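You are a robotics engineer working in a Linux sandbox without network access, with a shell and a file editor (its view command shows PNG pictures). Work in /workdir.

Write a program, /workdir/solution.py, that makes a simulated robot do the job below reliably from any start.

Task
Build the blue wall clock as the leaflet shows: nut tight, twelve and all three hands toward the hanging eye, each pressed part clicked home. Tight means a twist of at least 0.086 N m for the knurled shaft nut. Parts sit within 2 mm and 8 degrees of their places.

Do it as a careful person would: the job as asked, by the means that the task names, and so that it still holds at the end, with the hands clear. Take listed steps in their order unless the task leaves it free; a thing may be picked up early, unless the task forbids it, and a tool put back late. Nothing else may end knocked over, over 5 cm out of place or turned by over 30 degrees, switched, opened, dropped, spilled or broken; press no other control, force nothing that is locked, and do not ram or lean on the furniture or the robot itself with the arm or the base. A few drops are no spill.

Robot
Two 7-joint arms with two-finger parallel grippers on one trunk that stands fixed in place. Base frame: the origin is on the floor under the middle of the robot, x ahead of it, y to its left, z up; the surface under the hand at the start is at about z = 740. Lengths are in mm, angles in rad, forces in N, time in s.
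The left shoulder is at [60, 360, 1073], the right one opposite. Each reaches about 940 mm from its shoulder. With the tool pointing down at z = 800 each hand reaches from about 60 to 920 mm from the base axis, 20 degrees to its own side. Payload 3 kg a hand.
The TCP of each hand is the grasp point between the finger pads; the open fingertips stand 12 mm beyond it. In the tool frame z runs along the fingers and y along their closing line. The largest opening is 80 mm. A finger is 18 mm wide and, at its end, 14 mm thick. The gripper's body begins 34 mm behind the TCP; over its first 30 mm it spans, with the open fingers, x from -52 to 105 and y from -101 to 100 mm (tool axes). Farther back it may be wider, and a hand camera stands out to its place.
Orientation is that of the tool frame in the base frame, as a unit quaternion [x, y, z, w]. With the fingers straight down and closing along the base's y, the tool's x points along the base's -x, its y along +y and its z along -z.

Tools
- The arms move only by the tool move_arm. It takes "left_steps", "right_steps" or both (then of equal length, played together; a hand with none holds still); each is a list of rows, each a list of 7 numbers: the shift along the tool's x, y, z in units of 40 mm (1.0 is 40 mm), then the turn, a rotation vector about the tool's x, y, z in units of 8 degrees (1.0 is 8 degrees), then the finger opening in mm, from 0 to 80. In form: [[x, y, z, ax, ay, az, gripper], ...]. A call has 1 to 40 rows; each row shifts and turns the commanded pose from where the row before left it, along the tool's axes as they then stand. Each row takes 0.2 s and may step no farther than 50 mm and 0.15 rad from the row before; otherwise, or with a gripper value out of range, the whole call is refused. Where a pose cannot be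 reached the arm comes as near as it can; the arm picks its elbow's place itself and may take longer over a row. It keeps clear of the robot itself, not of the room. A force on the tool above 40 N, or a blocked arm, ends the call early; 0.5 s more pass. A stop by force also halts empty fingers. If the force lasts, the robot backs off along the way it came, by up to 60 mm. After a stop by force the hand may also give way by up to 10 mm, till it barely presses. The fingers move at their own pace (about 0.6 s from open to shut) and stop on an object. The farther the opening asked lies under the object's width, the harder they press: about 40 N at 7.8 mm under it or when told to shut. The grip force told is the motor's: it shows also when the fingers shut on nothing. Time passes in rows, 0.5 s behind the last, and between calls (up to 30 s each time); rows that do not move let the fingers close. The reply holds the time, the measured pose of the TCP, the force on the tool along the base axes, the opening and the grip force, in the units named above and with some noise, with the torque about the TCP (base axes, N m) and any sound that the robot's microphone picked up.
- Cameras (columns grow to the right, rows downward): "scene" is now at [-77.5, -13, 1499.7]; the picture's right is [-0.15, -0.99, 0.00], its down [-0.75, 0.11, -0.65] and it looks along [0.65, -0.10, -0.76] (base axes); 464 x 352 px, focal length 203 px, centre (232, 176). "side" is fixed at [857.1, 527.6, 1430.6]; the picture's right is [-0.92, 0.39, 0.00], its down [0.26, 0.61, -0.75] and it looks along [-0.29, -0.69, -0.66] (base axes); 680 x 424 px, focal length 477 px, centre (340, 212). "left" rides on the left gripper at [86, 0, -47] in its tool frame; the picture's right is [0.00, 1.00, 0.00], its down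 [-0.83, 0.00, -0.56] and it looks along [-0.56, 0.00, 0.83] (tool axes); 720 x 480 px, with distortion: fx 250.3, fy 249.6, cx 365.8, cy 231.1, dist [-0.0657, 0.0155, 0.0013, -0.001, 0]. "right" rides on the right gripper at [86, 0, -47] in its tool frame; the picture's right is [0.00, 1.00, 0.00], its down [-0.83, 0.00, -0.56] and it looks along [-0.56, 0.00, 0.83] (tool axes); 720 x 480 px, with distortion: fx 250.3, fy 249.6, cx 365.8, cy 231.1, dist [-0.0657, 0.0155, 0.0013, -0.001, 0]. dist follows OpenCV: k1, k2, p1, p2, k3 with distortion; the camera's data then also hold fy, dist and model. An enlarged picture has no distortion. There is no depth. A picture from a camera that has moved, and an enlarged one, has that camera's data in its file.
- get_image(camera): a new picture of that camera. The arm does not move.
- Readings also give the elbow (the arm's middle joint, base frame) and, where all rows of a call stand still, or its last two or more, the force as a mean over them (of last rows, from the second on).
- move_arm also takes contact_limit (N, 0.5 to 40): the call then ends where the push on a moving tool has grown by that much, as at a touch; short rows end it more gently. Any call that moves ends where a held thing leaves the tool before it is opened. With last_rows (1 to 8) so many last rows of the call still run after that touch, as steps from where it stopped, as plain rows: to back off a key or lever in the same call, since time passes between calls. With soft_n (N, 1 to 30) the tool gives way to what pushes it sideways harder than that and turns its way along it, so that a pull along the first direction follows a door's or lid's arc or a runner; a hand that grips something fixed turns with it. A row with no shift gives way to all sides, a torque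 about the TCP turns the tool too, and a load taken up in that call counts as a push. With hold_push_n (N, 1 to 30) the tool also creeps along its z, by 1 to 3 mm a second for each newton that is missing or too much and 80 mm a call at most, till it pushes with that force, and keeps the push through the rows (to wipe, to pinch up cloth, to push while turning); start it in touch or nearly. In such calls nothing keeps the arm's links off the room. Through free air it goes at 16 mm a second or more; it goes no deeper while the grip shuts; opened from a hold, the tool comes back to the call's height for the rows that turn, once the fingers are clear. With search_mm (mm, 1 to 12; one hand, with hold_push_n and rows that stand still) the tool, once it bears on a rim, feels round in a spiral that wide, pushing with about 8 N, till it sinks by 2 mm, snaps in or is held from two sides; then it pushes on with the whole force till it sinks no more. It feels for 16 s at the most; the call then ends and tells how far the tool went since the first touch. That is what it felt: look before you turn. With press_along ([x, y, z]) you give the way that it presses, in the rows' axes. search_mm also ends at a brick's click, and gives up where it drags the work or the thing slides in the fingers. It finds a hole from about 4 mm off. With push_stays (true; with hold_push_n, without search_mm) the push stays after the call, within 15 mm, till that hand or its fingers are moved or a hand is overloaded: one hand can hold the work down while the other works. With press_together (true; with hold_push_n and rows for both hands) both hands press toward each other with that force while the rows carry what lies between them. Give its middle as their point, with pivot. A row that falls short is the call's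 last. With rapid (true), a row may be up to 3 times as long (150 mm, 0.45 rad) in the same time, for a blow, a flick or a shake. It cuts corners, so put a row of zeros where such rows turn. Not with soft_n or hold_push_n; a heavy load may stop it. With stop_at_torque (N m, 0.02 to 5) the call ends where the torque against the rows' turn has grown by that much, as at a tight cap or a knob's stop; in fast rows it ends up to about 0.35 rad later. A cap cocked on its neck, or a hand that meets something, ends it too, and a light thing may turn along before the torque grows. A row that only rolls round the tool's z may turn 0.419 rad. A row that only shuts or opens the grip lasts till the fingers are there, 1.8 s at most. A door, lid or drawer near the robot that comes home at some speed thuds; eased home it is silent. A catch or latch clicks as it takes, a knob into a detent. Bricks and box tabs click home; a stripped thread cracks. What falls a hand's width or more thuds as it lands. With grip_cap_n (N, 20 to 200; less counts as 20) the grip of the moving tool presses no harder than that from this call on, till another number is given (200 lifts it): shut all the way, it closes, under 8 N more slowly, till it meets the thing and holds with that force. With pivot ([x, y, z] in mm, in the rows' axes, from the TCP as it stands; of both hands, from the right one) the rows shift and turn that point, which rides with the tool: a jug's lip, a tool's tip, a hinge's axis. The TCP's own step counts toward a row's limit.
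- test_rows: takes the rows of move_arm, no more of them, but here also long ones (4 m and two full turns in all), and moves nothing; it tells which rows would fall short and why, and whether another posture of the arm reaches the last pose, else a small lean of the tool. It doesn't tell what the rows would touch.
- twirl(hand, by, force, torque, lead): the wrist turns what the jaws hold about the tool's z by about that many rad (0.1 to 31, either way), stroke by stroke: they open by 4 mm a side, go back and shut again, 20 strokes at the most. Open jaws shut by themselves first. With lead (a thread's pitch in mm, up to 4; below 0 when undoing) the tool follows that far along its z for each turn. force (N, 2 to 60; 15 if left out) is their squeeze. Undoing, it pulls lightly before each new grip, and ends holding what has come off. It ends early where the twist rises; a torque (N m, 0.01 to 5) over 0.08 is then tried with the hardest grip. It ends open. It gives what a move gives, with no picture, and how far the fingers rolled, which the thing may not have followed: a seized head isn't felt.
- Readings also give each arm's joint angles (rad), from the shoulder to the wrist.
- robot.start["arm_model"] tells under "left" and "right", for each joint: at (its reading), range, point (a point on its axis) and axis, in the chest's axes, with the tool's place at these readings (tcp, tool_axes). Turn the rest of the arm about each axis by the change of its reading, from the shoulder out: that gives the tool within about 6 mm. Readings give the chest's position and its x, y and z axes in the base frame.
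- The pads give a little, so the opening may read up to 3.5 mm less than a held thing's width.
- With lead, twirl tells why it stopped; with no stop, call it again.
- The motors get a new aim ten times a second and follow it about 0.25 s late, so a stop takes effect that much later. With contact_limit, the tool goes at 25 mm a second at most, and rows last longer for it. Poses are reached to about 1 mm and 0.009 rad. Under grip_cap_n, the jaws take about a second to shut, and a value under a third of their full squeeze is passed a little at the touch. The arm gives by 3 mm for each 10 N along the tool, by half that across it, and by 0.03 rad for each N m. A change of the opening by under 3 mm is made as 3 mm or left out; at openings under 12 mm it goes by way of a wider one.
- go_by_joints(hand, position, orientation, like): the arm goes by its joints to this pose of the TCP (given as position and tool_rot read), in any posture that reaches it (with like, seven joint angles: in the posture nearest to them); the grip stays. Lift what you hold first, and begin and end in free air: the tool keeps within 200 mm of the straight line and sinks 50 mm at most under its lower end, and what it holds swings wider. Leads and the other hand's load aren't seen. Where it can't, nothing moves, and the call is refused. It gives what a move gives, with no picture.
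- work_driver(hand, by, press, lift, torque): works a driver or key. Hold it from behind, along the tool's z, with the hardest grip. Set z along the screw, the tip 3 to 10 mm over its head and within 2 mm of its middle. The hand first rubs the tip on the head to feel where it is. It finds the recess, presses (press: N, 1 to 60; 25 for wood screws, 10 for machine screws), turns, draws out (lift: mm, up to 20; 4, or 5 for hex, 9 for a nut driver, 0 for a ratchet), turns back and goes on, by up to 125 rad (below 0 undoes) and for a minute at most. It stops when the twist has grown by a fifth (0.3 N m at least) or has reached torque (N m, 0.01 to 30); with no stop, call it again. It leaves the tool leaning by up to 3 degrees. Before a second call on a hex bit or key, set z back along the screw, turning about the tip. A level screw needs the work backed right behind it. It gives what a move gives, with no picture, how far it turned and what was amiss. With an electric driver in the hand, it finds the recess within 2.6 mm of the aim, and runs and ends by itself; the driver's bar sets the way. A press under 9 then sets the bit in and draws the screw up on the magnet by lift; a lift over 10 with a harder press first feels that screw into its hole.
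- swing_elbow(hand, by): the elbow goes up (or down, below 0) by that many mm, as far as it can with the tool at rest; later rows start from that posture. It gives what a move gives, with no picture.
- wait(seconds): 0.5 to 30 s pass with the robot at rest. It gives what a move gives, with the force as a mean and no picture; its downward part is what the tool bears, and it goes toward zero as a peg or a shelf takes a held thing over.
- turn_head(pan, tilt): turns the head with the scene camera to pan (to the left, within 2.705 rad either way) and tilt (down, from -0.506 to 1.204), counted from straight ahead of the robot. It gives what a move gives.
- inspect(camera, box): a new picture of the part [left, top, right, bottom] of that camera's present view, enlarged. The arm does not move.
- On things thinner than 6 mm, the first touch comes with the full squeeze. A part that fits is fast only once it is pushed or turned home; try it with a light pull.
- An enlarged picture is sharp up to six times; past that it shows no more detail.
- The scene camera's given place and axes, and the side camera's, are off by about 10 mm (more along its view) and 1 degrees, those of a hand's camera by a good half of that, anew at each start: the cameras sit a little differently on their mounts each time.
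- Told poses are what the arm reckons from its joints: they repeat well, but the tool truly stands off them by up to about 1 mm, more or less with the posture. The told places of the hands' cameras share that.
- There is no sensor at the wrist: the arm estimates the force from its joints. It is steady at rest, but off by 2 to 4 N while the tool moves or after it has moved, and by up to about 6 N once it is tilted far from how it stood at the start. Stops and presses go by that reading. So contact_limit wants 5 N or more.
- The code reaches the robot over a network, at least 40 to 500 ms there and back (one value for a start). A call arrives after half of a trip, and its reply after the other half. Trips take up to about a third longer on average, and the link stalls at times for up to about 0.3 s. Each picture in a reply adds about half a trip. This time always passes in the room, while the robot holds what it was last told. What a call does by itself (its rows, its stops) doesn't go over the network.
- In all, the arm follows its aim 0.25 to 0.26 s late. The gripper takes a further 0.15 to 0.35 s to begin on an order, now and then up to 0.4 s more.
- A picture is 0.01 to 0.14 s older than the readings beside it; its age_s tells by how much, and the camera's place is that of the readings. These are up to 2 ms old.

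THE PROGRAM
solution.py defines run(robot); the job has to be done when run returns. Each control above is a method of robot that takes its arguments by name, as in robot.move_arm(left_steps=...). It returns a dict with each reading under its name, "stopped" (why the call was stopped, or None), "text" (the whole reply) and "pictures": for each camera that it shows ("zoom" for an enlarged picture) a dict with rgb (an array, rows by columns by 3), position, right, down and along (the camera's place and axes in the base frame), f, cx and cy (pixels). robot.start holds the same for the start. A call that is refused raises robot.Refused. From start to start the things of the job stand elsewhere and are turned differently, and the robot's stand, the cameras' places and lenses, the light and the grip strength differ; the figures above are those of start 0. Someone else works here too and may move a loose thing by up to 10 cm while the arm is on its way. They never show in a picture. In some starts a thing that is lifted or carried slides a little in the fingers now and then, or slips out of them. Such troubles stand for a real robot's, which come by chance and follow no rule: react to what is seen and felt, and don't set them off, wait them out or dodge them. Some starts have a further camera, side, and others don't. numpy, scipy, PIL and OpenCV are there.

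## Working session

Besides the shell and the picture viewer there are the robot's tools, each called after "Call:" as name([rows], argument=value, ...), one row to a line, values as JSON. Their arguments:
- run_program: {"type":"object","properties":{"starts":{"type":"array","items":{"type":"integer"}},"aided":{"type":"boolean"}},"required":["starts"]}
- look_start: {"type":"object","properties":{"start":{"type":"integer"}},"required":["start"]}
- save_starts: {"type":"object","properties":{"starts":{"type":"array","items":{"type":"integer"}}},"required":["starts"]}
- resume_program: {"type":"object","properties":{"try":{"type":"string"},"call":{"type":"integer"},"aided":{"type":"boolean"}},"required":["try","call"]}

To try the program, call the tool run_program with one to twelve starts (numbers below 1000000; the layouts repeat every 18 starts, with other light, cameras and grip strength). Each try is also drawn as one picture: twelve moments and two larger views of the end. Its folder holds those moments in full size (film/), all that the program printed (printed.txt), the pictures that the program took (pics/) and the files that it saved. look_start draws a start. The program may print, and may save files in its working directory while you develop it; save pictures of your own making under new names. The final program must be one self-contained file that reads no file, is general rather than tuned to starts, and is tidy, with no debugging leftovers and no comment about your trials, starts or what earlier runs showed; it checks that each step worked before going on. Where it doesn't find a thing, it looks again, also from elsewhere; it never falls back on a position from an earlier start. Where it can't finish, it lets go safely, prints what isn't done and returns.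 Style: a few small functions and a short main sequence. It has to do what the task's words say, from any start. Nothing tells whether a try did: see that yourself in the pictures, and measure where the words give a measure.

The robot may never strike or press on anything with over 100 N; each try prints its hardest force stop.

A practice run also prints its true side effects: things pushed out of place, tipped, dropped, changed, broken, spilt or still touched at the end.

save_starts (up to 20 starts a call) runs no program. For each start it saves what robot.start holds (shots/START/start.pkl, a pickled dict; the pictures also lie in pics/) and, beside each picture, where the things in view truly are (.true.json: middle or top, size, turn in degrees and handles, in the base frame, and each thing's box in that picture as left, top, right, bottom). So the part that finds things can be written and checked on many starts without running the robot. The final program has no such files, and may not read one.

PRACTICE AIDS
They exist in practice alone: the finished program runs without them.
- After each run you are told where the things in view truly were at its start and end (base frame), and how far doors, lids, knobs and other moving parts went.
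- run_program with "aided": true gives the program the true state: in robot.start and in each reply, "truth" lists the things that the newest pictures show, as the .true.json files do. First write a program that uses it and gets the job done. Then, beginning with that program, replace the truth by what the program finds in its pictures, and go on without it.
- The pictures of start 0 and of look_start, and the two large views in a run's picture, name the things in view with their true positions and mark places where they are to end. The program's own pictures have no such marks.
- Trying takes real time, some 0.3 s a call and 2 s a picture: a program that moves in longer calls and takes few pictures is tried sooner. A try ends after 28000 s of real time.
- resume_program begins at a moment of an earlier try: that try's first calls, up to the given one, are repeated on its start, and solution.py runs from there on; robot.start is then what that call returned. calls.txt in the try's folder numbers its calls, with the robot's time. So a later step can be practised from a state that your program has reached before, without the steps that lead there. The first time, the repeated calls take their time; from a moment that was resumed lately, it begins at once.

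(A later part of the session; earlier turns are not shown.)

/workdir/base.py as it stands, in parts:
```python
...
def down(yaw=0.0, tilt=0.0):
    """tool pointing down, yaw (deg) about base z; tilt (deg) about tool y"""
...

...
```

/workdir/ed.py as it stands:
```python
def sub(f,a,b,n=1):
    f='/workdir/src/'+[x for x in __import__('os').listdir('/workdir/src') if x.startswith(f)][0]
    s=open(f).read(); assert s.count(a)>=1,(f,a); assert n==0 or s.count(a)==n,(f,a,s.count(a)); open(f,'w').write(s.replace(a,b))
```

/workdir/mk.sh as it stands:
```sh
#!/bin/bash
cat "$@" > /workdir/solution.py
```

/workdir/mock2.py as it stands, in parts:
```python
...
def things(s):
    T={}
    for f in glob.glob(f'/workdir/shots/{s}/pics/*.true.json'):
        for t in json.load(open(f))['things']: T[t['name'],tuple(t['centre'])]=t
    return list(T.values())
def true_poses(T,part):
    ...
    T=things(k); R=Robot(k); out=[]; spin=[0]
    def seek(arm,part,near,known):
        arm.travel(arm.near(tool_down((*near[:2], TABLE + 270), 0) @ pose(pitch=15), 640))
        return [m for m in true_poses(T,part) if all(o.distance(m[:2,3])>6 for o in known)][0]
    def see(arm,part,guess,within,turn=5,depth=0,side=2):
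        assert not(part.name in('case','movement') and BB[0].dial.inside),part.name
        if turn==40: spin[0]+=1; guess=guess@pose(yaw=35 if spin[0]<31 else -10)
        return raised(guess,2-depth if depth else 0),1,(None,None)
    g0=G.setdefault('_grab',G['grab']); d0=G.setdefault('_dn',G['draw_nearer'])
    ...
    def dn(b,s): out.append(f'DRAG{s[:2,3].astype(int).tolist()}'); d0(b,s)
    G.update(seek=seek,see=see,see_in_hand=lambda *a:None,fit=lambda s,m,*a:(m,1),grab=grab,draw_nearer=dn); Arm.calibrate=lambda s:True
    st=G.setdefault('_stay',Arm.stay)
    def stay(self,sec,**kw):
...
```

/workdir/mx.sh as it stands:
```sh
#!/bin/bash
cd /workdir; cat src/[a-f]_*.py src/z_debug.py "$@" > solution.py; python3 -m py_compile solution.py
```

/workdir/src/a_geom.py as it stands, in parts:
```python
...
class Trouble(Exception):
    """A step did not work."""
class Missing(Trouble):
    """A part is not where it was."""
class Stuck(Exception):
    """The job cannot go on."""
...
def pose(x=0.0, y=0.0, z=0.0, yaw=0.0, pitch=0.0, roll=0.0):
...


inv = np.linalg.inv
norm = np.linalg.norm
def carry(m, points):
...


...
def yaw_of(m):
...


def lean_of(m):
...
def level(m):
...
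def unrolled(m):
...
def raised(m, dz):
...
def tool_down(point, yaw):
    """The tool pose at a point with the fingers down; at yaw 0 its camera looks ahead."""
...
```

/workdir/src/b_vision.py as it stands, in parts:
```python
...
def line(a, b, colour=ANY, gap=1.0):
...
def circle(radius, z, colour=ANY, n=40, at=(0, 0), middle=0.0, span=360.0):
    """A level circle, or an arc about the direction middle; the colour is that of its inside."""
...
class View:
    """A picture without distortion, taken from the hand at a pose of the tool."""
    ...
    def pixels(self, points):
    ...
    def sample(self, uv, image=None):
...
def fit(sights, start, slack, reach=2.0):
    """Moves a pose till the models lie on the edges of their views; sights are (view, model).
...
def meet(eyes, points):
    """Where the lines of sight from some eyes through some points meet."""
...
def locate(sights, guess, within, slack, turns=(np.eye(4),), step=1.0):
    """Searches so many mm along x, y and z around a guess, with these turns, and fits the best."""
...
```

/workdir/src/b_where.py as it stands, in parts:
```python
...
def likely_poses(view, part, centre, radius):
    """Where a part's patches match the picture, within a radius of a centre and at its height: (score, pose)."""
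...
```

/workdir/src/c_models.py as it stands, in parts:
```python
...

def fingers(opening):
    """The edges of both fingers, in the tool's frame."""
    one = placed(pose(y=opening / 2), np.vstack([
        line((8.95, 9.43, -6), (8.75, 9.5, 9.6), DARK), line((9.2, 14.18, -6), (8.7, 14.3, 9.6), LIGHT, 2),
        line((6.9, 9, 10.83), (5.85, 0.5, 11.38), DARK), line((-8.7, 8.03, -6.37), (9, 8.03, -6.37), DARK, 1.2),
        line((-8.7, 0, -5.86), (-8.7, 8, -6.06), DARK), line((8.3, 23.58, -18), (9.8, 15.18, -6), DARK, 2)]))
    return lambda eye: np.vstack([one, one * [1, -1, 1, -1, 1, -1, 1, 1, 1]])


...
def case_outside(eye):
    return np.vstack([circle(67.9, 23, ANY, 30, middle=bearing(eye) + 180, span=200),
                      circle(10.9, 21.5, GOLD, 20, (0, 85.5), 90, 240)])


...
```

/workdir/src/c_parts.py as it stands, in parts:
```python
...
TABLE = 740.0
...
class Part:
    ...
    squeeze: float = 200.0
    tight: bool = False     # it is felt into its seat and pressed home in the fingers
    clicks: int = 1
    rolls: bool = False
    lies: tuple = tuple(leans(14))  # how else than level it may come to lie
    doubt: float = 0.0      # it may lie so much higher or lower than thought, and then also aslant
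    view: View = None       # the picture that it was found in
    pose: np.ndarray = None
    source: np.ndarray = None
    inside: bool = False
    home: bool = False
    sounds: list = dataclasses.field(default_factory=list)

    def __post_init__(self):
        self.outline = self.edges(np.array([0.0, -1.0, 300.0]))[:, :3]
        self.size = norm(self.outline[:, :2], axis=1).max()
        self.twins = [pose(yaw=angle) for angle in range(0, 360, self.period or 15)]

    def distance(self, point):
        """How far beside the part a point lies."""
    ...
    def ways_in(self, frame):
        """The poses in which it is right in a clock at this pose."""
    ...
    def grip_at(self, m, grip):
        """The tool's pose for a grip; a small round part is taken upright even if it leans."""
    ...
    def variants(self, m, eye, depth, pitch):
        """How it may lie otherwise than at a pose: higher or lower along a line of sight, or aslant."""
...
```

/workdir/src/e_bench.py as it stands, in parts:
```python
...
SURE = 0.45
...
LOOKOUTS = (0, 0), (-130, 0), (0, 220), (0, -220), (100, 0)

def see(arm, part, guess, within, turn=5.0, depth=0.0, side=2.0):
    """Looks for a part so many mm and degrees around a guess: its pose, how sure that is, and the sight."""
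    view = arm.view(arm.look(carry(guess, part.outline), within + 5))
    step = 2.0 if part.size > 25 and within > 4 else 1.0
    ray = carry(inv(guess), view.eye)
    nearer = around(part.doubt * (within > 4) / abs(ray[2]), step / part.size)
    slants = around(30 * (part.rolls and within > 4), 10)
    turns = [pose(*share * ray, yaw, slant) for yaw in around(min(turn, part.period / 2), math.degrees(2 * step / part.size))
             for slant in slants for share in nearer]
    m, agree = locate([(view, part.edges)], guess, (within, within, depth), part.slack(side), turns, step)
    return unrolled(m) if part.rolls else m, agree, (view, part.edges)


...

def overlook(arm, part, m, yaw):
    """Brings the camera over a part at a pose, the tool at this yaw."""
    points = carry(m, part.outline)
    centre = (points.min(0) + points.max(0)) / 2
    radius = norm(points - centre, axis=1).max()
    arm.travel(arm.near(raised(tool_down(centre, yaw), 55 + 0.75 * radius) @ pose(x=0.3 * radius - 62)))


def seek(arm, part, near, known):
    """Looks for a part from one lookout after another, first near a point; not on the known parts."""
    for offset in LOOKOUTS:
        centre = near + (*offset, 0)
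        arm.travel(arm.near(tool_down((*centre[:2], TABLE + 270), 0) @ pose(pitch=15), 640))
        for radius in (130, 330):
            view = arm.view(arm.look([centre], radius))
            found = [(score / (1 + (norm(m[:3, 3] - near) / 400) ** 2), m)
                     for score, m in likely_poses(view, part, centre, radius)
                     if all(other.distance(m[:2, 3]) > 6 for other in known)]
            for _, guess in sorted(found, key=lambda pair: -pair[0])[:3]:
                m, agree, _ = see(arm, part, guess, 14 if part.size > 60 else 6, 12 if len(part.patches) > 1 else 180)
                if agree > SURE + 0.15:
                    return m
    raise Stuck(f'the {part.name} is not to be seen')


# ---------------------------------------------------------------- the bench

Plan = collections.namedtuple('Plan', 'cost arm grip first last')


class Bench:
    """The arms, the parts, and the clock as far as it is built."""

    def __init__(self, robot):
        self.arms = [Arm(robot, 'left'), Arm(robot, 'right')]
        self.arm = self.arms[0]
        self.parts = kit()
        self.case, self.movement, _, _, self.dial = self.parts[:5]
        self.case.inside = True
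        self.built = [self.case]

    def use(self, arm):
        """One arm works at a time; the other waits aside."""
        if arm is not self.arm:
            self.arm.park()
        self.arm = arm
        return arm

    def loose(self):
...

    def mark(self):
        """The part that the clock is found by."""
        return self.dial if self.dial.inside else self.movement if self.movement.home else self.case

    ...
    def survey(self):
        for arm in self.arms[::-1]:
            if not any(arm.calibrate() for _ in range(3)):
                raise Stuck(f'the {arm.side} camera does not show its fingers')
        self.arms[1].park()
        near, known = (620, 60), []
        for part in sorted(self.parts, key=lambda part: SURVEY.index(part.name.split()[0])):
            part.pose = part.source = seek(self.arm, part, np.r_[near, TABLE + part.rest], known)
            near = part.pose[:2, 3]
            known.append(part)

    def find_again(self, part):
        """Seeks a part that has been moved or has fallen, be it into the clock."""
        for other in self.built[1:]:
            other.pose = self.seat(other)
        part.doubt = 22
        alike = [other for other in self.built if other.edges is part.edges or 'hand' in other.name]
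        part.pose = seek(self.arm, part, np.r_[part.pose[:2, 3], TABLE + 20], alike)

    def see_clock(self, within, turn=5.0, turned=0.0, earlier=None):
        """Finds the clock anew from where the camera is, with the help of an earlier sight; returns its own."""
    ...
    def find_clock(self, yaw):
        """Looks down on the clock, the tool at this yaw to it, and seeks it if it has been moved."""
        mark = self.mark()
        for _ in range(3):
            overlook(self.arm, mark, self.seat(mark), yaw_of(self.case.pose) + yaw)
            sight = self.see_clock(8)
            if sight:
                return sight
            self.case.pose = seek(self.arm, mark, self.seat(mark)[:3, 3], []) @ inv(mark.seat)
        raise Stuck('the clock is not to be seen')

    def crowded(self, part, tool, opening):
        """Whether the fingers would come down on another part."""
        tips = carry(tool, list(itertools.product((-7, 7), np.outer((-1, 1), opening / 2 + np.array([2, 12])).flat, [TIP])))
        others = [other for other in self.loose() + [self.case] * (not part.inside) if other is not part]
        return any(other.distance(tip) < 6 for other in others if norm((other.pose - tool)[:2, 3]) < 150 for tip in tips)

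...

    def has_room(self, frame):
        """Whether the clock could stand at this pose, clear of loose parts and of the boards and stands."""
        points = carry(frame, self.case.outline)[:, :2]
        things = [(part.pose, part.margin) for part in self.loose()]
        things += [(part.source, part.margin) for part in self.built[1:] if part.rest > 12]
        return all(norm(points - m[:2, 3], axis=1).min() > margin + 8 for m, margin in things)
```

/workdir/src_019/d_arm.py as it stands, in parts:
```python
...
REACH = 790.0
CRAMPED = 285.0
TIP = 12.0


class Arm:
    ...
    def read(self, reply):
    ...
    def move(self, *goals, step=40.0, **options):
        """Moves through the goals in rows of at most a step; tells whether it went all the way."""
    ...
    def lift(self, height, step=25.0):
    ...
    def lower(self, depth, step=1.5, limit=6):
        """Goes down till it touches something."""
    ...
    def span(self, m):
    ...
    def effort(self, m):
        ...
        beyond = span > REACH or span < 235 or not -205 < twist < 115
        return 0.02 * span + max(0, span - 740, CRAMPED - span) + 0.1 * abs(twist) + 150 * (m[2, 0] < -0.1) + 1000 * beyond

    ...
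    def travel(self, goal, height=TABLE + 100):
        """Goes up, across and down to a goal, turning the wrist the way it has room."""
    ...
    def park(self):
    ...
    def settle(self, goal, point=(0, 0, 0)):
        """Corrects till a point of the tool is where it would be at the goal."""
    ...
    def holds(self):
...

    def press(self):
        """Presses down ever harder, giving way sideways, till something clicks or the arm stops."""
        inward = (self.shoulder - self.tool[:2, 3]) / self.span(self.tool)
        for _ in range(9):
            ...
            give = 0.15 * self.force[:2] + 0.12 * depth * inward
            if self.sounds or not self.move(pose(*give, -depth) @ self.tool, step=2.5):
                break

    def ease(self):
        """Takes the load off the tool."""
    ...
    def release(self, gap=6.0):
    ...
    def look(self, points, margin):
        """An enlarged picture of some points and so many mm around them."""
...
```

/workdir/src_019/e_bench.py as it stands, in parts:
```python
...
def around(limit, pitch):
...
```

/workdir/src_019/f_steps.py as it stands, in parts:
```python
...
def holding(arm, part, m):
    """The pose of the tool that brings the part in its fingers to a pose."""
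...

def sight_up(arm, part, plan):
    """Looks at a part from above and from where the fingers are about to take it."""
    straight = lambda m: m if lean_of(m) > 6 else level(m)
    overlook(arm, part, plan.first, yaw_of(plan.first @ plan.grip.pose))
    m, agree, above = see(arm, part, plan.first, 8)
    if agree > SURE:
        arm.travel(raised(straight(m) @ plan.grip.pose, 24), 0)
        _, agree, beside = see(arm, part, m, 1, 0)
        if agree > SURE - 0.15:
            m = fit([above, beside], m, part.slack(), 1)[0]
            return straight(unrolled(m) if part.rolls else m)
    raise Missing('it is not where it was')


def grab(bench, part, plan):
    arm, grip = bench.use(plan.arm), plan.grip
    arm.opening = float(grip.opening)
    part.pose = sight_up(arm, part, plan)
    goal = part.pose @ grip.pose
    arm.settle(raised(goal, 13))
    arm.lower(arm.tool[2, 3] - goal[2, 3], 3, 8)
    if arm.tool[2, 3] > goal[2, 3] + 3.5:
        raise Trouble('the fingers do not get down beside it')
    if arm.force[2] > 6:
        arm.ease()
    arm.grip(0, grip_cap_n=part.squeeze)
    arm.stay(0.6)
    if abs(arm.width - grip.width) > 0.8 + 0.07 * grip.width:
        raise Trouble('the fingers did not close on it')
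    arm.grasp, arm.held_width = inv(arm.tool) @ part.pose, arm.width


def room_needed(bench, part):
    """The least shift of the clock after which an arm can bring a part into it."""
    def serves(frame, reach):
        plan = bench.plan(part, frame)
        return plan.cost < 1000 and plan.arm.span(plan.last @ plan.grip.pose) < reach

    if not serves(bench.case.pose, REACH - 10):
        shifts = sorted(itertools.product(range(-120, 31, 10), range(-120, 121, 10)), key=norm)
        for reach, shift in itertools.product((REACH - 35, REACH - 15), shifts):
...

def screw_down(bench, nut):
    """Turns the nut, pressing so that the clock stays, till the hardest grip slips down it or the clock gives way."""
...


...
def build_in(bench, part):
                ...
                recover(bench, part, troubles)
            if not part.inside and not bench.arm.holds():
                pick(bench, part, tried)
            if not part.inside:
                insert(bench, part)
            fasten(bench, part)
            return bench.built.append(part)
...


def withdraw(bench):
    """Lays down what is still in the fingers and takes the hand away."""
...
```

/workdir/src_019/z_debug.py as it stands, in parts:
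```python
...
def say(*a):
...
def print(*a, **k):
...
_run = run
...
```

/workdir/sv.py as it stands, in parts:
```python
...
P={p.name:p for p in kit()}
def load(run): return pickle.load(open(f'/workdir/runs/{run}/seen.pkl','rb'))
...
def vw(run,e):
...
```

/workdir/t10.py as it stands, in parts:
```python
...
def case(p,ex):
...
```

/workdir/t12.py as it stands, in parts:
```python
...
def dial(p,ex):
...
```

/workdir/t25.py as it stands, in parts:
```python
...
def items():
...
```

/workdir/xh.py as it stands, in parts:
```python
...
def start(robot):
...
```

```bash
cd /workdir && cat > /tmp/e.py <<'E'
import sys; sys.path.insert(0,'/workdir')
from ed import sub
s=open('/workdir/src/e_bench.py').read()
a=s.index('def see(arm'); b=s.index('def overlook')
s=s[:a]+'''def see(arm, part, guess, within, turn=5.0, variants=(pose(),), depth=0.0, side=2.0):
    """Looks for a part so many mm and degrees around a guess: its pose, how sure that is, and the sight."""
    sight = arm.view(arm.look(carry(guess, part.outline), within + 5)), part.edges
    step = 2.0 if part.size > 25 and within > 4 else 1.0
    yaws = around(min(turn, part.period / 2), math.degrees(2 * step / part.size))
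    turns = [variant @ pose(yaw=yaw) for variant in variants for yaw in yaws]
    m, agree = locate([sight], guess, (within, within, depth), part.slack(side), turns, step)
    return unrolled(m) if part.rolls else m, agree, sight


def spot(arm, part, guess, within, turn=5.0):
    """Looks for a loose part, whose height may be in doubt."""
    eye = (arm.tool @ arm.mount)[:3, 3]
    pitch = (eye[2] - guess[2, 3]) * (2.0 if part.size > 25 else 1.0) / part.size
    return see(arm, part, guess, within, turn, part.variants(guess, eye, part.doubt, pitch))


def see_in_hand(arm, part):
    """Finds anew how a part lies in the fingers."""
    view = View(arm.look(carry(arm.tool @ arm.grasp, part.outline), 8), np.eye(4), arm.mount, arm.width)
    small = part.size < 20
    slack = 0.1 if small else 1.5, 2, 1.5, part.size / 25, part.size / 25, 2 if part.period else 0
    grasp, agree = fit([(view, part.edges)], arm.grasp, slack, 1.5)
    if agree < SURE + 0.2:
        swings = [inv(arm.grasp) @ pose(pitch=angle) @ arm.grasp for angle in around(15, 3)]
        if small:
            swings = [inv(arm.grasp) @ pose(*arm.grasp[:3, 3], pitch=angle) @ pose(*-arm.grasp[:3, 3]) @ arm.grasp
                      for angle in around(20, 10)]
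        slid, better = locate([(view, part.edges)], arm.grasp, (0 if small else 4, 1, 5), slack, swings)
        if better > max(SURE, agree) + 0.15:
            grasp, agree = slid, better
    if agree > SURE - 0.1:
        arm.grasp = grasp


'''+s[b:]
a=s.index('def seek(arm'); b=s.index('# ---------------------------------------------------------------- the bench')
s=s[:a]+'''def seek(arm, part, near, free=lambda point: True):
    """Looks for a part from one lookout after another, first near a point; free tells where it can be."""
    for offset in LOOKOUTS:
        centre = near + (*offset, 0)
        arm.travel(arm.near(tool_down((*centre[:2], TABLE + 270), 0) @ pose(pitch=15), 640))
        for radius in (130, 330):
            part.view = arm.view(arm.look([centre], radius))
            found = [(score / (1 + (norm(m[:3, 3] - near) / 400) ** 2), m)
                     for score, m in likely_poses(part.view, part, centre, radius) if free(m[:2, 3])]
            for _, guess in sorted(found, key=lambda pair: -pair[0])[:3]:
                m, agree, _ = spot(arm, part, guess, 14 if part.size > 60 else 6, 12 if len(part.patches) > 1 else 180)
                if agree > SURE + 0.15 and free(m[:2, 3]):
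                    return m
    raise Stuck(f'the {part.name} is not to be seen')


def clutter(part, tool, grip):
    """How mottled the picture is where the fingers come down and close."""
    ways = np.outer((-1, 1), np.arange(grip.width / 2 + 3, grip.opening / 2 + 16, 2)).flat
    points = carry(tool, list(itertools.product(around(10, 2), ways, [grip.pose[2, 3]])))
    logs = np.log(part.view.sample(part.view.pixels(points)[None])[0] + 6)
    return (logs - 0.7 * logs[:, 1:2]).std(0).sum()


'''+s[b:]
open('/workdir/src/e_bench.py','w').write(s)
sub('e_', '''        self.built = [self.case]
''', '''        self.built = [self.case]
        self.above = None       # the working arm's last sight of the clock from above
''')
sub('e_', '''            self.arm.park()
        self.arm = arm
''', '''            self.arm.park()
            self.above = None
        self.arm = arm
''')
sub('e_', '''            part.pose = part.source = seek(self.arm, part, np.r_[near, TABLE + part.rest], known)
''', '''            free = lambda point: all(other.distance(point) > 6 for other in known)
            part.pose = part.source = seek(self.arm, part, np.r_[near, TABLE + part.rest], free)
''')
sub('e_', '''        for other in self.built[1:]:
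            other.pose = self.seat(other)
        part.doubt = 22
        alike = [other for other in self.built if other.edges is part.edges or 'hand' in other.name]
        part.pose = seek(self.arm, part, np.r_[part.pose[:2, 3], TABLE + 20], alike)
''', '''        alike = [other for other in self.others(part) if other.size < 60 and other is not self.movement
                 and (not other.inside or other.edges is part.edges or other.tight)]
        taken = [carry(self.case.pose, (0, EYE, 0))[:2], *(other.pose[:2, 3] for other in alike)]
        part.doubt = 22
        part.pose = seek(self.arm, part, np.r_[part.pose[:2, 3], TABLE + 20],
                         lambda point: norm(np.subtract(taken, point), axis=1).min() > 6)
''')
sub('e_', '''    def mark(self):''', '''    def others(self, part):
        for other in self.built[1:]:
            other.pose = self.seat(other)
        return [other for other in self.parts if other is not part]

    def mark(self):''')
sub('e_', '''            sight = self.see_clock(8)
            if sight:
                return sight
            self.case.pose = seek(self.arm, mark, self.seat(mark)[:3, 3], []) @ inv(mark.seat)
''', '''            self.above = self.see_clock(8)
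            if self.above:
                return
            self.case.pose = seek(self.arm, mark, self.seat(mark)[:3, 3]) @ inv(mark.seat)
''')
s=open('/workdir/src/e_bench.py').read()
a=s.index('    def crowded('); b=s.index('    def has_room')
s=s[:a]+'''    def obstacles(self, part):
        """Points on the other parts and on the posts that parts stand on."""
        shaft = line((0, 0, 17), (0, 0, 38))[:, :3]
        points = [carry(other.pose, other.outline) for other in self.others(part)]
        points += [carry(other.stand, circle(6, 0, n=8)[:, :3]) for other in self.parts if other.stand is not None and other is not part]
        return np.vstack([*points, carry(self.movement.pose, shaft[:0] if part is self.movement else shaft)])

    def takings(self, part, tried=()):
        """For each arm and grip, the easiest way to take a part; tried are the tool's poses that failed."""
        obstacles = self.obstacles(part)

        def taking(arm, grip, first):
            tool = part.grip_at(first, grip)
            x, y, z = carry(inv(tool), obstacles).T
            hit = (abs(x) < 10.5) & (abs(y) > grip.width / 2) & (abs(y) < grip.opening / 2 + 16) & (z < TIP - 1.5)
            cost = arm.effort(tool) + grip.opening + 8 * (arm is not self.arm) + 300 * hit.any()
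            cost += sum(150 * (norm((tool - m)[:2, 3]) < 6) * (tool[:3, 1] @ m[:3, 1]) ** 8 for m in tried)
            if part.doubt:
                cost += 250 * clutter(part, tool, grip) + 200 * abs(tool[:3, 1] @ first[:3, 2])
            return Plan(cost, arm, grip, first, None)

        return [min((taking(arm, grip, part.pose @ twin) for twin in part.twins), key=cost_of)
                for arm, grip in itertools.product(self.arms, part.grips)]

'''+s[b:]
s=s.replace('''Plan = collections.namedtuple('Plan', 'cost arm grip first last')
''','''Plan = collections.namedtuple('Plan', 'cost arm grip first last')


def cost_of(plan):
    return plan.cost


def best_plan(takings, part, frame):
    """The easiest way to take a part to its seat in a clock at this pose."""
    def onward(plan):
        effort = lambda m: plan.arm.effort(m @ plan.grip.pose)
        last = min(part.ways_in(frame), key=effort)
        return plan._replace(cost=plan.cost + effort(last), last=last)

    return min(map(onward, takings), key=cost_of)
''')
open('/workdir/src/e_bench.py','w').write(s)
sub('e_', '''            near = part.pose[:2, 3]
''', '''            part.stand = pose(*part.pose[:2, 3], TABLE + 19) if part.rest > 15 else None
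            near = part.pose[:2, 3]
''')
sub('c_p', '''    source: np.ndarray = None
''', '''    source: np.ndarray = None
    stand: np.ndarray = None
''')
sub('c_m', "(0, 85.5)", "(0, EYE)")
sub('c_m', '''def fingers(opening):''', '''EYE = 85.5


def fingers(opening):''')
sub('d_', "+ 1000 * beyond", "+ OUT_OF_REACH * beyond")
sub('d_', "TIP = 12.0\n", "OUT_OF_REACH = 5000\nTIP = 12.0\n")
sub('d_', '''    def press(self):
        """Presses down ever harder, giving way sideways, till something clicks or the arm stops."""''', '''    def press(self, clicks):
        """Presses down ever harder, giving way sideways, till so many clicks are heard or the arm stops."""''')
sub('d_', "if self.sounds or not self.move(", "if len(self.sounds) >= clicks or not self.move(")

s=open('/workdir/src/f_steps.py').read()
a=s.index('def sight_up('); b=s.index('def screw_down')
s=s[:a]+'''def sight_up(arm, part, plan):
    """Looks at a part from above and from where the fingers are about to take it."""
    straight = lambda m: m if lean_of(m) > 6 else level(m)
    overlook(arm, part, plan.first, yaw_of(plan.first @ plan.grip.pose))
    first, agree, above = spot(arm, part, plan.first, 8)
    if agree > SURE:
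        arm.travel(raised(part.grip_at(straight(first), plan.grip), 24 + part.doubt / 4), 0)
        second, agree, beside = see(arm, part, first, 1, 0, part.variants(first, above[0].eye, 3 + part.doubt / 3, 1.5))
        if agree > SURE - 0.15:
            second[:3, 3] = meet([above[0].eye, beside[0].eye], [first[:3, 3], second[:3, 3]])
            m = fit([above, beside], second, part.slack(), 1)[0]
            return straight(unrolled(m) if part.rolls else m)
    raise Missing('it is not where it was')


def grab(bench, part, plan):
    arm, grip = bench.use(plan.arm), plan.grip
    arm.opening = float(grip.opening)
    part.pose = sight_up(arm, part, plan)
    goal = part.grip_at(part.pose, grip)
    foot = carry(part.pose, part.outline)[:, 2].min()
    arm.settle(raised(goal, 13))
    arm.lower(arm.tool[2, 3] - goal[2, 3], 3, 8)
    if arm.tool[2, 3] > max(goal[2, 3] + 3.5, foot + TIP + 2):
        raise Trouble('the fingers do not get down beside it')
    if arm.force[2] > 6:
        arm.ease()
    arm.grip(0, grip_cap_n=part.squeeze)
    arm.stay(0.6)
    if abs(arm.width - grip.width) > 0.8 + 0.07 * grip.width:
        raise Trouble('the fingers did not close on it')
    arm.grasp, arm.held_width = inv(arm.tool) @ part.pose, arm.width


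def room_needed(bench, part, takings):
    """The least shift of the clock after which an arm can bring a part into it."""
    def serves(frame, reach):
        plan = best_plan(takings, part, frame)
        return plan.cost < OUT_OF_REACH and plan.arm.span(plan.last @ plan.grip.pose) < reach

    if not serves(bench.case.pose, REACH - 10):
        shifts = sorted(itertools.product(range(-120, 31, 10), range(-120, 121, 10)), key=norm)
        for reach, shift in itertools.product((REACH - 35, REACH - 15), shifts):
            if bench.has_room(pose(*shift) @ bench.case.pose) and serves(pose(*shift) @ bench.case.pose, reach):
                return pose(*shift)


def draw_nearer(bench, shift):
    """Slides the clock over the mat, held by its wall."""
    bench.find_clock(-yaw_of(bench.case.pose))
    handle = bench.dial if bench.dial.inside else bench.case
    handle.pose = bench.seat(handle)
    plan = best_plan(bench.takings(handle), handle, shift @ bench.case.pose)
    grab(bench, handle, plan)
    plan.arm.move(shift @ plan.arm.tool, step=6, contact_limit=15)
    bench.case.pose = level(plan.arm.tool @ plan.arm.grasp) @ inv(handle.seat)
    plan.arm.release()


def pick(bench, part, tried):
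    shift = room_needed(bench, part, bench.takings(part, tried))
    if shift is not None:
        draw_nearer(bench, shift)
    plan = best_plan(bench.takings(part, tried), part, bench.case.pose)
    arm = bench.use(plan.arm)
    if part.size < 60:
        bench.find_clock(yaw_of(plan.last @ plan.grip.pose) - yaw_of(bench.case.pose))
    tried.append(part.grip_at(plan.first, plan.grip))
    grab(bench, part, plan)
    tried.pop()
    part.source, part.doubt = part.pose, 0
    see_in_hand(arm, part)
    arm.lift(9, step=3)


def put_back(arm, part):
    arm.travel(raised(part.source @ inv(arm.grasp), 15))
    arm.lower(16)
    part.pose = part.source
    arm.release()


def bring_over(bench, part, fresh):
    """Carries a part low to a hair over its seat, and returns that seat in the clock's frame."""
    arm = bench.arm
    seat = inv(bench.case.pose) @ min(part.ways_in(bench.case.pose), key=lambda m: arm.effort(m @ inv(arm.grasp)))
    over = lambda height: holding(arm, part, raised(bench.case.pose @ seat, height))
    if part.size > 60 or not fresh:
        bench.find_clock(yaw_of(over(0)) - yaw_of(bench.case.pose))
        see_in_hand(arm, part)
    clear = TABLE + 54 + max(TIP, arm.grasp[2, 3])
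    arm.travel(over(max(part.hover + 6, clear - over(0)[2, 3])), clear)
    if part.size < 60 and not bench.see_clock(1, 0, earlier=bench.above) and (fresh or not part.rolls):
        raise Trouble('the clock is not where it was')
    see_in_hand(arm, part)
    arm.move(over(part.hover))
    arm.settle(over(part.hover), arm.grasp[:3, 3])
    return seat


def insert(bench, part, fresh):
    """Brings the part in the fingers to its seat, feels for the way in, and lets it go."""
    arm = bench.arm
    seat = bring_over(bench, part, fresh)
    height = lambda: (arm.tool @ arm.grasp - bench.case.pose @ seat)[2, 3]
    arm.sounds = part.sounds = []
    if not part.tight:
        arm.lower(part.hover + 1.5)
    if height() > part.rim:
        arm.stay(1, hold_push_n=8, search_mm=3)
    if height() > part.rim and not arm.sounds:
        raise Trouble('it did not go in')
    if part.tight:
        arm.press(part.clicks)
    part.pose = arm.tool @ arm.grasp
    arm.release()
    part.inside, part.home = True, len(part.sounds) >= max(1, part.clicks) and part.sounds[-1] != 'pop'


def push_home(bench, part):
    """Presses on a part with the fingertips; one that does not click is only touched down."""
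    point, opening = part.push
    options = [(arm, part.seat @ raised(tool_down(point, yaw), TIP)) for arm in bench.arms for yaw in (90, -90)]
    arm, tool = min(options, key=lambda o: o[0].effort(bench.case.pose @ o[1]) + 8 * (o[0] is not bench.arm))
    bench.use(arm).opening = float(opening)
    bench.find_clock(yaw_of(tool))
    arm.travel(raised(bench.case.pose @ tool, 25), 0)
    arm.settle(raised(bench.case.pose @ tool, 13))
    arm.sounds = []
    arm.lower(15)
    if part.clicks:
        arm.press(max(1, part.clicks - len(part.sounds)))
    arm.ease()
    arm.lift(35)
    part.sounds = part.sounds + arm.sounds
    part.home = bool(part.sounds) and arm.sounds[-1:] != ['pop']


'''+s[b:]
open('/workdir/src/f_steps.py','w').write(s)
sub('f_', '''            if not part.inside and not bench.arm.holds():
                pick(bench, part, tried)
            if not part.inside:
                insert(bench, part)
''', '''            fresh = not part.inside and not bench.arm.holds()
            if fresh:
                pick(bench, part, tried)
            if not part.inside:
                insert(bench, part, fresh)
''')
E
python3 /tmp/e.py; python3 - <<'E'
import re
s=open('/workdir/mock2.py').read()
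s=s.replace("def seek(arm,part,near,known):","def seek(arm,part,near,free):\n        part.view=None")
s=s.replace("if all(o.distance(m[:2,3])>6 for o in known)][0]","if free(m[:2,3])][0]")
s=s.replace("def see(arm,part,guess,within,turn=5,depth=0,side=2):","def see(arm,part,guess,within,turn=5,variants=0,depth=0,side=2):")
s=s.replace("return raised(guess,2-depth if depth else 0),1,(None,None)","return raised(guess,2-depth if depth else 0),1,(type('V',(),dict(eye=(arm.tool@arm.mount)[:3,3])),None)")
s=s.replace("G.update(seek=seek,","G.update(clutter=lambda *a:0,seek=seek,")
open('/workdir/mock2.py','w').write(s)
E
./mk.sh src/[a-f]_*.py; time python3 mock2.py 2>&1 | cut -c1-220
```

```text
The clock is built.
0 420s 255 calls span 775 cpu 0 movR92 batR59 rubR81 diaL57 braR88 nutR78 DRAG[-40, -20] diaR51 stuR63 stuR51 stuR52 stuR61 shoR53 lonR53 sweR53 bezR61
The clock is built.
1 398s 241 calls span 729 cpu 0 movL56 batL58 rubL53 diaL41 braL53 nutL52 stuL52 stuL52 stuL52 stuL52 shoL59 lonR59 sweR50 bezR59
The clock is built.
2 415s 240 calls span 745 cpu 0 movL53 batL59 rubL52 diaL57 braL52 nutL50 stuL46 stuL54 stuL48 stuL53 shoL62 lonL63 sweL63 bezL63
The clock is built.
3 395s 241 calls span 703 cpu 0 movL55 batL51 rubL50 diaL38 braL51 nutL50 stuL51 stuL52 stuL50 stuL53 shoR56 lonR47 sweR48 bezR55
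The clock is built.
4 387s 241 calls span 775 cpu 0 movR65 batR58 rubR58 diaR45 braR57 nutR54 stuR50 stuR52 stuR48 stuR51 shoR52 lonR50 sweR49 bezR53
The clock is built.
5 390s 240 calls span 778 cpu 0 movL57 batL62 rubL55 diaL42 braL55 nutL53 stuL51 stuL55 stuL50 stuL55 shoL57 lonL58 sweL59 bezL99
The clock is built.
6 386s 240 calls span 775 cpu 0 movL57 batL55 rubL55 diaL47 braL55 nutL54 stuL74 stuL67 stuL53 stuL53 shoL60 lonL61 sweL62 bezL87
The clock is built.
7 391s 241 calls span 729 cpu 0 movL48 batL59 rubL50 diaL38 braL51 nutL49 stuL48 stuL52 stuL47 stuL53 shoL56 lonL57 sweL58 bezR56
The clock is built.
8 412s 240 calls span 775 cpu 0 movL59 batL46 rubL51 diaL46 braL52 nutL49 stuL54 stuL45 stuL53 stuL47 shoL61 lonL62 sweL64 bezL59
The clock is built.
9 391s 241 calls span 775 cpu 0 movL57 batL61 rubL55 diaL44 braL54 nutL53 stuL61 stuL53 stuL52 stuL54 shoL58 lonL59 sweL60 bezR68
The clock is built.
10 441s 266 calls span 775 cpu 0 DRAG[-40, 30] casL60 movL73 batL63 rubL68 diaL53 braL67 nutL66 DRAG[-40, 10] diaL48 stuL67 stuL56 stuL53 stuL57 shoL60 lonL86 sweR94 bezR61
The clock is built.
11 431s 266 calls span 775 cpu 0 movL67 batL63 rubL69 diaL50 braL69 nutL68 DRAG[-40, 10] diaL48 stuL67 stuL56 stuL53 stuL57 shoL61 lonL91 DRAG[-20, -20] diaL43 sweR75 bezR61
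The clock is built.
12 411s 243 calls span 746 cpu 0 movL53 batR76 rubL58 diaL39 braL50 nutL49 stuL49 stuL49 stuL49 stuL49 shoL57 lonL58 sweR58 bezR57
The clock is built.
13 396s 242 calls span 776 cpu 0 movL51 batL62 rubL55 diaL46 braL55 nutL53 stuL74 stuL56 stuL50 stuL57 shoL55 lonL56 sweL57 bezR104
The clock is built.
14 391s 240 calls span 775 cpu 0 movL62 batL73 rubL54 diaL43 braL54 nutL52 stuL51 stuL53 stuL51 stuL54 shoL57 lonL58 sweL59 bezL88
The clock is built.
15 392s 241 calls span 754 cpu 0 movL52 batL57 rubL53 diaL41 braL54 nutL52 stuL53 stuL54 stuL53 stuL54 shoR57 lonR48 sweR48 bezR60
The clock is built.
16 418s 240 calls span 713 cpu 0 movL60 batL53 rubL49 diaL50 braL49 nutL48 stuL45 stuL49 stuL47 stuL50 shoL61 lonL62 sweL62 bezL54
The clock is built.
17 397s 242 calls span 775 cpu 0 movL62 batL54 rubL55 diaL44 braL55 nutL53 stuL69 stuL55 stuL51 stuL56 shoL58 lonL59 sweL60 bezR97
real	0m6.928s
user	0m6.332s
sys	0m0.145s
```

```bash
cd /workdir && python3 - <<'E'
from ed import sub
sub('e_', " if other.stand is not None and other is not part]", " if other.stand is not None]")
sub('e_', '''        swings = [inv(arm.grasp) @ pose(pitch=angle) @ arm.grasp for angle in around(15, 3)]
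        if small:
            swings = [inv(arm.grasp) @ pose(*arm.grasp[:3, 3], pitch=angle) @ pose(*-arm.grasp[:3, 3]) @ arm.grasp
                      for angle in around(20, 10)]
''', '''        hinge = pose(*arm.grasp[:3, 3] * small)
        swings = [inv(arm.grasp) @ hinge @ pose(pitch=angle) @ inv(hinge) @ arm.grasp for angle in around(15, 3)]
''')
sub('z_', "(p.pose, p.source, p.home, p.inside, p.doubt)", "(p.pose, p.source, p.home, p.inside, p.doubt, p.stand, p.sounds)")
sub('z_', "p.pose, p.source, p.home, p.inside, p.doubt = S", "p.pose, p.source, p.home, p.inside, p.doubt, p.stand, p.sounds = S")
sub('z_', "    who = sys._getframe(1).f_code.co_name\n", "    who = sys._getframe(1).f_code.co_name\n    if who == 'spot': who = sys._getframe(2).f_code.co_name\n")
sub('z_', "    bench.built = [p for", "    for p in bench.parts: p.view = View(dict(rgb=np.zeros((9, 9, 3)), f=1, cx=1, cy=1), np.eye(4), np.eye(4))\n    bench.built = [p for")
sub('z_', "'build_in grab draw_nearer insert push_home screw_down fasten check'", "'build_in grab draw_nearer insert push_home screw_down fasten check recover'")
sub('z_', "        if name == 'check':", "        if name == 'recover' and 'truth' in bench.arm.robot.last: say('   truth', [(t['name'], t['centre'], t['yaw'], t['tilt']) for t in bench.arm.robot.last['truth'] if t['name'].split()[-1] == a[0].name.split()[0 if 'stud' in a[0].name else -1] or a[0].name in t['name']])\n        if name == 'fasten': say('   sounds', a[0].name, a[0].sounds)\n        if name == 'check':")
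E
cat > y4.py <<'E'


def which(robot):
    for k in range(18):
        s = pickle.load(open(f'/workdir/shots/{k}/start.pkl', 'rb'))
        if np.allclose(s['left_position'], robot.start['left_position'], atol=.3) and np.allclose(s['right_position'], robot.start['right_position'], atol=.3): return k

def free_spot(bench, robot, taken=()):
    boards = [t for t in robot.start['truth'] if t['name'] == 'washer board']
    def room(p):
        r = min(norm(p - o.pose[:2, 3]) - max(o.margin, o.size + 5) for o in bench.parts)
        for t in boards:
            q = np.abs(carry(inv(pose(*t['centre'], t['yaw'])), (*p, 0))[:2]) - np.array(t['size'][:2]) / 2
            r = min(r, norm(q.clip(0)))
        return min([r] + [norm(p - q) - 20 for q in taken])
    return max((np.array(p, float) for p in itertools.product(range(520, 740, 10), range(-60, 330, 10))), key=room)

def pinches(robot, k):
    bench = Bench(robot); bench.survey(); P = {p.name: p for p in bench.parts}; taken = []
    variants = [(5, 0, 20), (12, 0, 20), (5, 0, 200), (0, 0, 20), (5, 10, 20), (5, 22, 20), (20, 0, 20), (5, 10, 200), (5, 0, 20), (12, 22, 200)]
    for name in ('brass washer', 'rubber washer')[::1 if k == 3 else -1]:
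        part = P[name]; spot_ = free_spot(bench, robot, taken); taken.append(spot_); say('SPOT', spot_)
        plan = [p for p in bench.takings(part) if p.arm.side == 'left'][0]; grab(bench, part, plan); arm = plan.arm
        arm.lift(9, step=3)
        def down():
            arm.travel(raised(holding(arm, part, pose(*spot_, TABLE)), 14), TABLE + 66); arm.lower(15); arm.release()
            part.pose = pose(*spot_, TABLE + .5)
        down()
        for push, tilt, cap in variants:
            try:
                plan = [p for p in bench.takings(part) if p.arm is arm][0]
                arm.opening = 30.0; part.pose = sight_up(arm, part, plan)
                goal = tool_down(part.pose[:3, 3], yaw_of(part.pose)) @ pose(pitch=tilt) @ pose(5.5 * np.sign(tilt), 0, -TIP)
                arm.move(raised(goal, 10)); arm.settle(raised(goal, 8)); arm.lower(11, 1.5, 6)
                if push: arm.stay(1, hold_push_n=push)
                else: arm.ease()
                z0 = arm.tool[2, 3]
                arm.grip(0, grip_cap_n=cap); arm.stay(.6); w0 = arm.width; z1 = arm.tool[2, 3]
                g = inv(arm.tool) @ part.pose
                arm.ease(); arm.lift(9, step=3); w1 = arm.width; arm.lift(20); w2 = arm.width
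                here = arm.tool; arm.move(pose(-30, 0, 30) @ here, here, pose(0, 30, 20) @ here, here); arm.stay(1)
                say('PINCH', name, (push, tilt, cap), 'width', w0, w1, w2, arm.width, 'z', z0, z1, 'grasp', g[:3, 3])
                if arm.width > 10:
                    arm.grasp, arm.held_width = g, arm.width; see_in_hand(arm, part); down()
                else:
                    arm.grip(30)
            except Trouble as e:
                say('pinch trouble', e); arm.grasp = None; arm.release()
                try: bench.find_again(part); part.doubt = 0
                except Stuck: break
        part.inside = True
    withdraw(bench)

def main(robot):
    k = which(robot); say('START', k)
    pinches(robot, k) if k in (3, 7) else _run(robot)
E
./mk.sh src/[a-f]_*.py; python3 mock2.py 0 11 | cut -c1-100; cat > replay.py <<'E'
# offline check of sight_up's pieces and seek's spot on stored pictures
from sv import *
class A:
    def __init__(s,run,e): s.v=vw(run,e); s.tool=e['tool']; s.mount=e['mount']
    def look(s,*a): return None
    def view(s,p): return s.v
if __name__=='__main__':
  for run,call,name,doubt in (('019_start14',29,'battery',6),('019_start14',116,'battery',6),('019_start2',247,'brass washer',22),('019_start14',164,'battery',22)):
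    e=[e for e in load(run) if e['call']==call][-1]; p=P[name]; p.doubt=doubt; t0=time.time()
    m,q,_=spot(A(run,e),p,e['guess'],6,12); print(run,call,m[:3,3].round(1),round(math.degrees(math.atan2(m[1,0],m[0,0]))),round(lean_of(m)),round(q,2),round(time.time()-t0,1))
E
python3 replay.py; ./mx.sh y4.py
```

```text
The clock is built.
0 420s 255 calls span 775 cpu 0 movR92 batR59 rubR81 diaL57 braR88 nutR78 DRAG[-40, -20] diaR51 stuR
The clock is built.
11 431s 266 calls span 775 cpu 0 movL67 batL63 rubL69 diaL50 braL69 nutL68 DRAG[-40, 10] diaL48 stuL
019_start14 29 [603.7 459.7 748.1] -176 0 1.0 0.2
019_start14 116 [603.9 460.1 747.4] -176 2 1.0 0.3
019_start2 247 [466.  277.8 753.6] 1 13 0.67 0.2
019_start14 164 [691.4 153.1 763.7] 103 26 0.96 0.5
```

```bash
cd /workdir && cat > tri2.py <<'E'
from replay import *
R=collections.defaultdict(list)
for doubt in (0,22):
  for s in (10,11,12,15,2,6):
    run=f'019_start{s}'; S=load(run); done=set()
    for a,b in zip(S,S[1:]):
        if a['kind']==b['kind']=='sight_up' and a['name']==b['name'] and b['call']-a['call']<=2 and a['name'] not in done and a['agree']>.45 and b['tool'][2,3]<a['tool'][2,3]-5:
            p=P[a['name']]; done.add(a['name']); p.doubt=doubt or 6*p.rolls; t0=time.time()
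            if doubt and p.name.startswith('stud') and '12' not in p.name: continue
            first,q1,above=spot(A(run,a),p,a['guess'],8)
            second,q2,beside=see(A(run,b),p,first,1,0,p.variants(first,above[0].eye,3+p.doubt/3,1.5))
            second[:3,3]=meet([above[0].eye,beside[0].eye],[first[:3,3],second[:3,3]]); m,q=fit([above,beside],second,p.slack(),1)
            z0=TABLE+p.rest
            if p.rolls: z0=min(true_poses(things(s%18),p),key=lambda t:norm((t-m)[:2,3]))[2,3]
            R[doubt,p.name.split()[0]].append((m[2,3]-z0,lean_of(m),q1,q2,time.time()-t0))
for n,v in R.items():
    v=np.array(v); print(n,len(v),'z',v[:,0].min().round(1),v[:,0].max().round(1),'lean',v[:,1].max().round(1),'q',v[:,2:4].min(0).round(2),'t',v[:,4].max().round(1))
E
time python3 tri2.py
```

```text
(0, 'case') 1 z 0.3 0.3 lean 0.0 q [0.9  0.88] t 0.3
(0, 'movement') 6 z -1.0 0.0 lean 0.0 q [0.85 0.  ] t 0.3
(0, 'battery') 6 z -0.9 0.8 lean 1.4 q [0.87 0.79] t 0.7
(0, 'rubber') 6 z -0.5 0.8 lean 0.0 q [0.76 0.98] t 0.2
(0, 'dial') 6 z -0.9 0.3 lean 0.0 q [1.   0.81] t 0.3
(0, 'brass') 6 z -0.7 0.6 lean 0.0 q [0.74 0.98] t 0.2
(0, 'nut') 3 z 0.1 0.2 lean 0.0 q [0.89 1.  ] t 0.2
(0, 'stud') 12 z -0.4 1.0 lean 0.0 q [0.88 0.83] t 0.3
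(0, 'short') 3 z -0.3 -0.1 lean 0.0 q [0.94 0.97] t 0.2
(0, 'long') 3 z -0.3 0.8 lean 0.0 q [0.96 0.97] t 0.4
(0, 'sweep') 3 z -0.4 0.2 lean 0.0 q [0.97 0.92] t 0.2
(0, 'bezel') 3 z -0.1 0.2 lean 0.0 q [0.89 0.51] t 0.2
(22, 'case') 1 z 0.3 0.3 lean 0.1 q [0.9  0.88] t 1.7
(22, 'movement') 6 z -1.0 11.0 lean 9.6 q [0.85 0.03] t 1.3
(22, 'battery') 6 z -1.0 0.8 lean 1.6 q [0.88 0.78] t 1.1
(22, 'rubber') 6 z -0.5 0.8 lean 0.9 q [0.9 1. ] t 0.8
(22, 'dial') 6 z -0.8 0.2 lean 0.5 q [1.   0.94] t 1.7
(22, 'brass') 6 z -0.7 1.1 lean 3.6 q [0.88 0.71] t 0.7
(22, 'nut') 3 z -3.1 0.0 lean 3.5 q [0.97 0.97] t 0.6
(22, 'stud') 3 z -0.0 1.0 lean 0.5 q [0.92 0.85] t 0.5
(22, 'short') 3 z -0.4 -0.2 lean 1.4 q [0.98 0.97] t 0.8
(22, 'long') 3 z -0.3 0.6 lean 3.2 q [0.99 1.  ] t 1.0
(22, 'sweep') 3 z -0.4 -0.1 lean 5.2 q [0.89 0.91] t 0.9
(22, 'bezel') 3 z -0.1 1.1 lean 0.6 q [0.85 0.61] t 1.3
real	0m58.886s
user	0m54.746s
sys	0m1.044s
```

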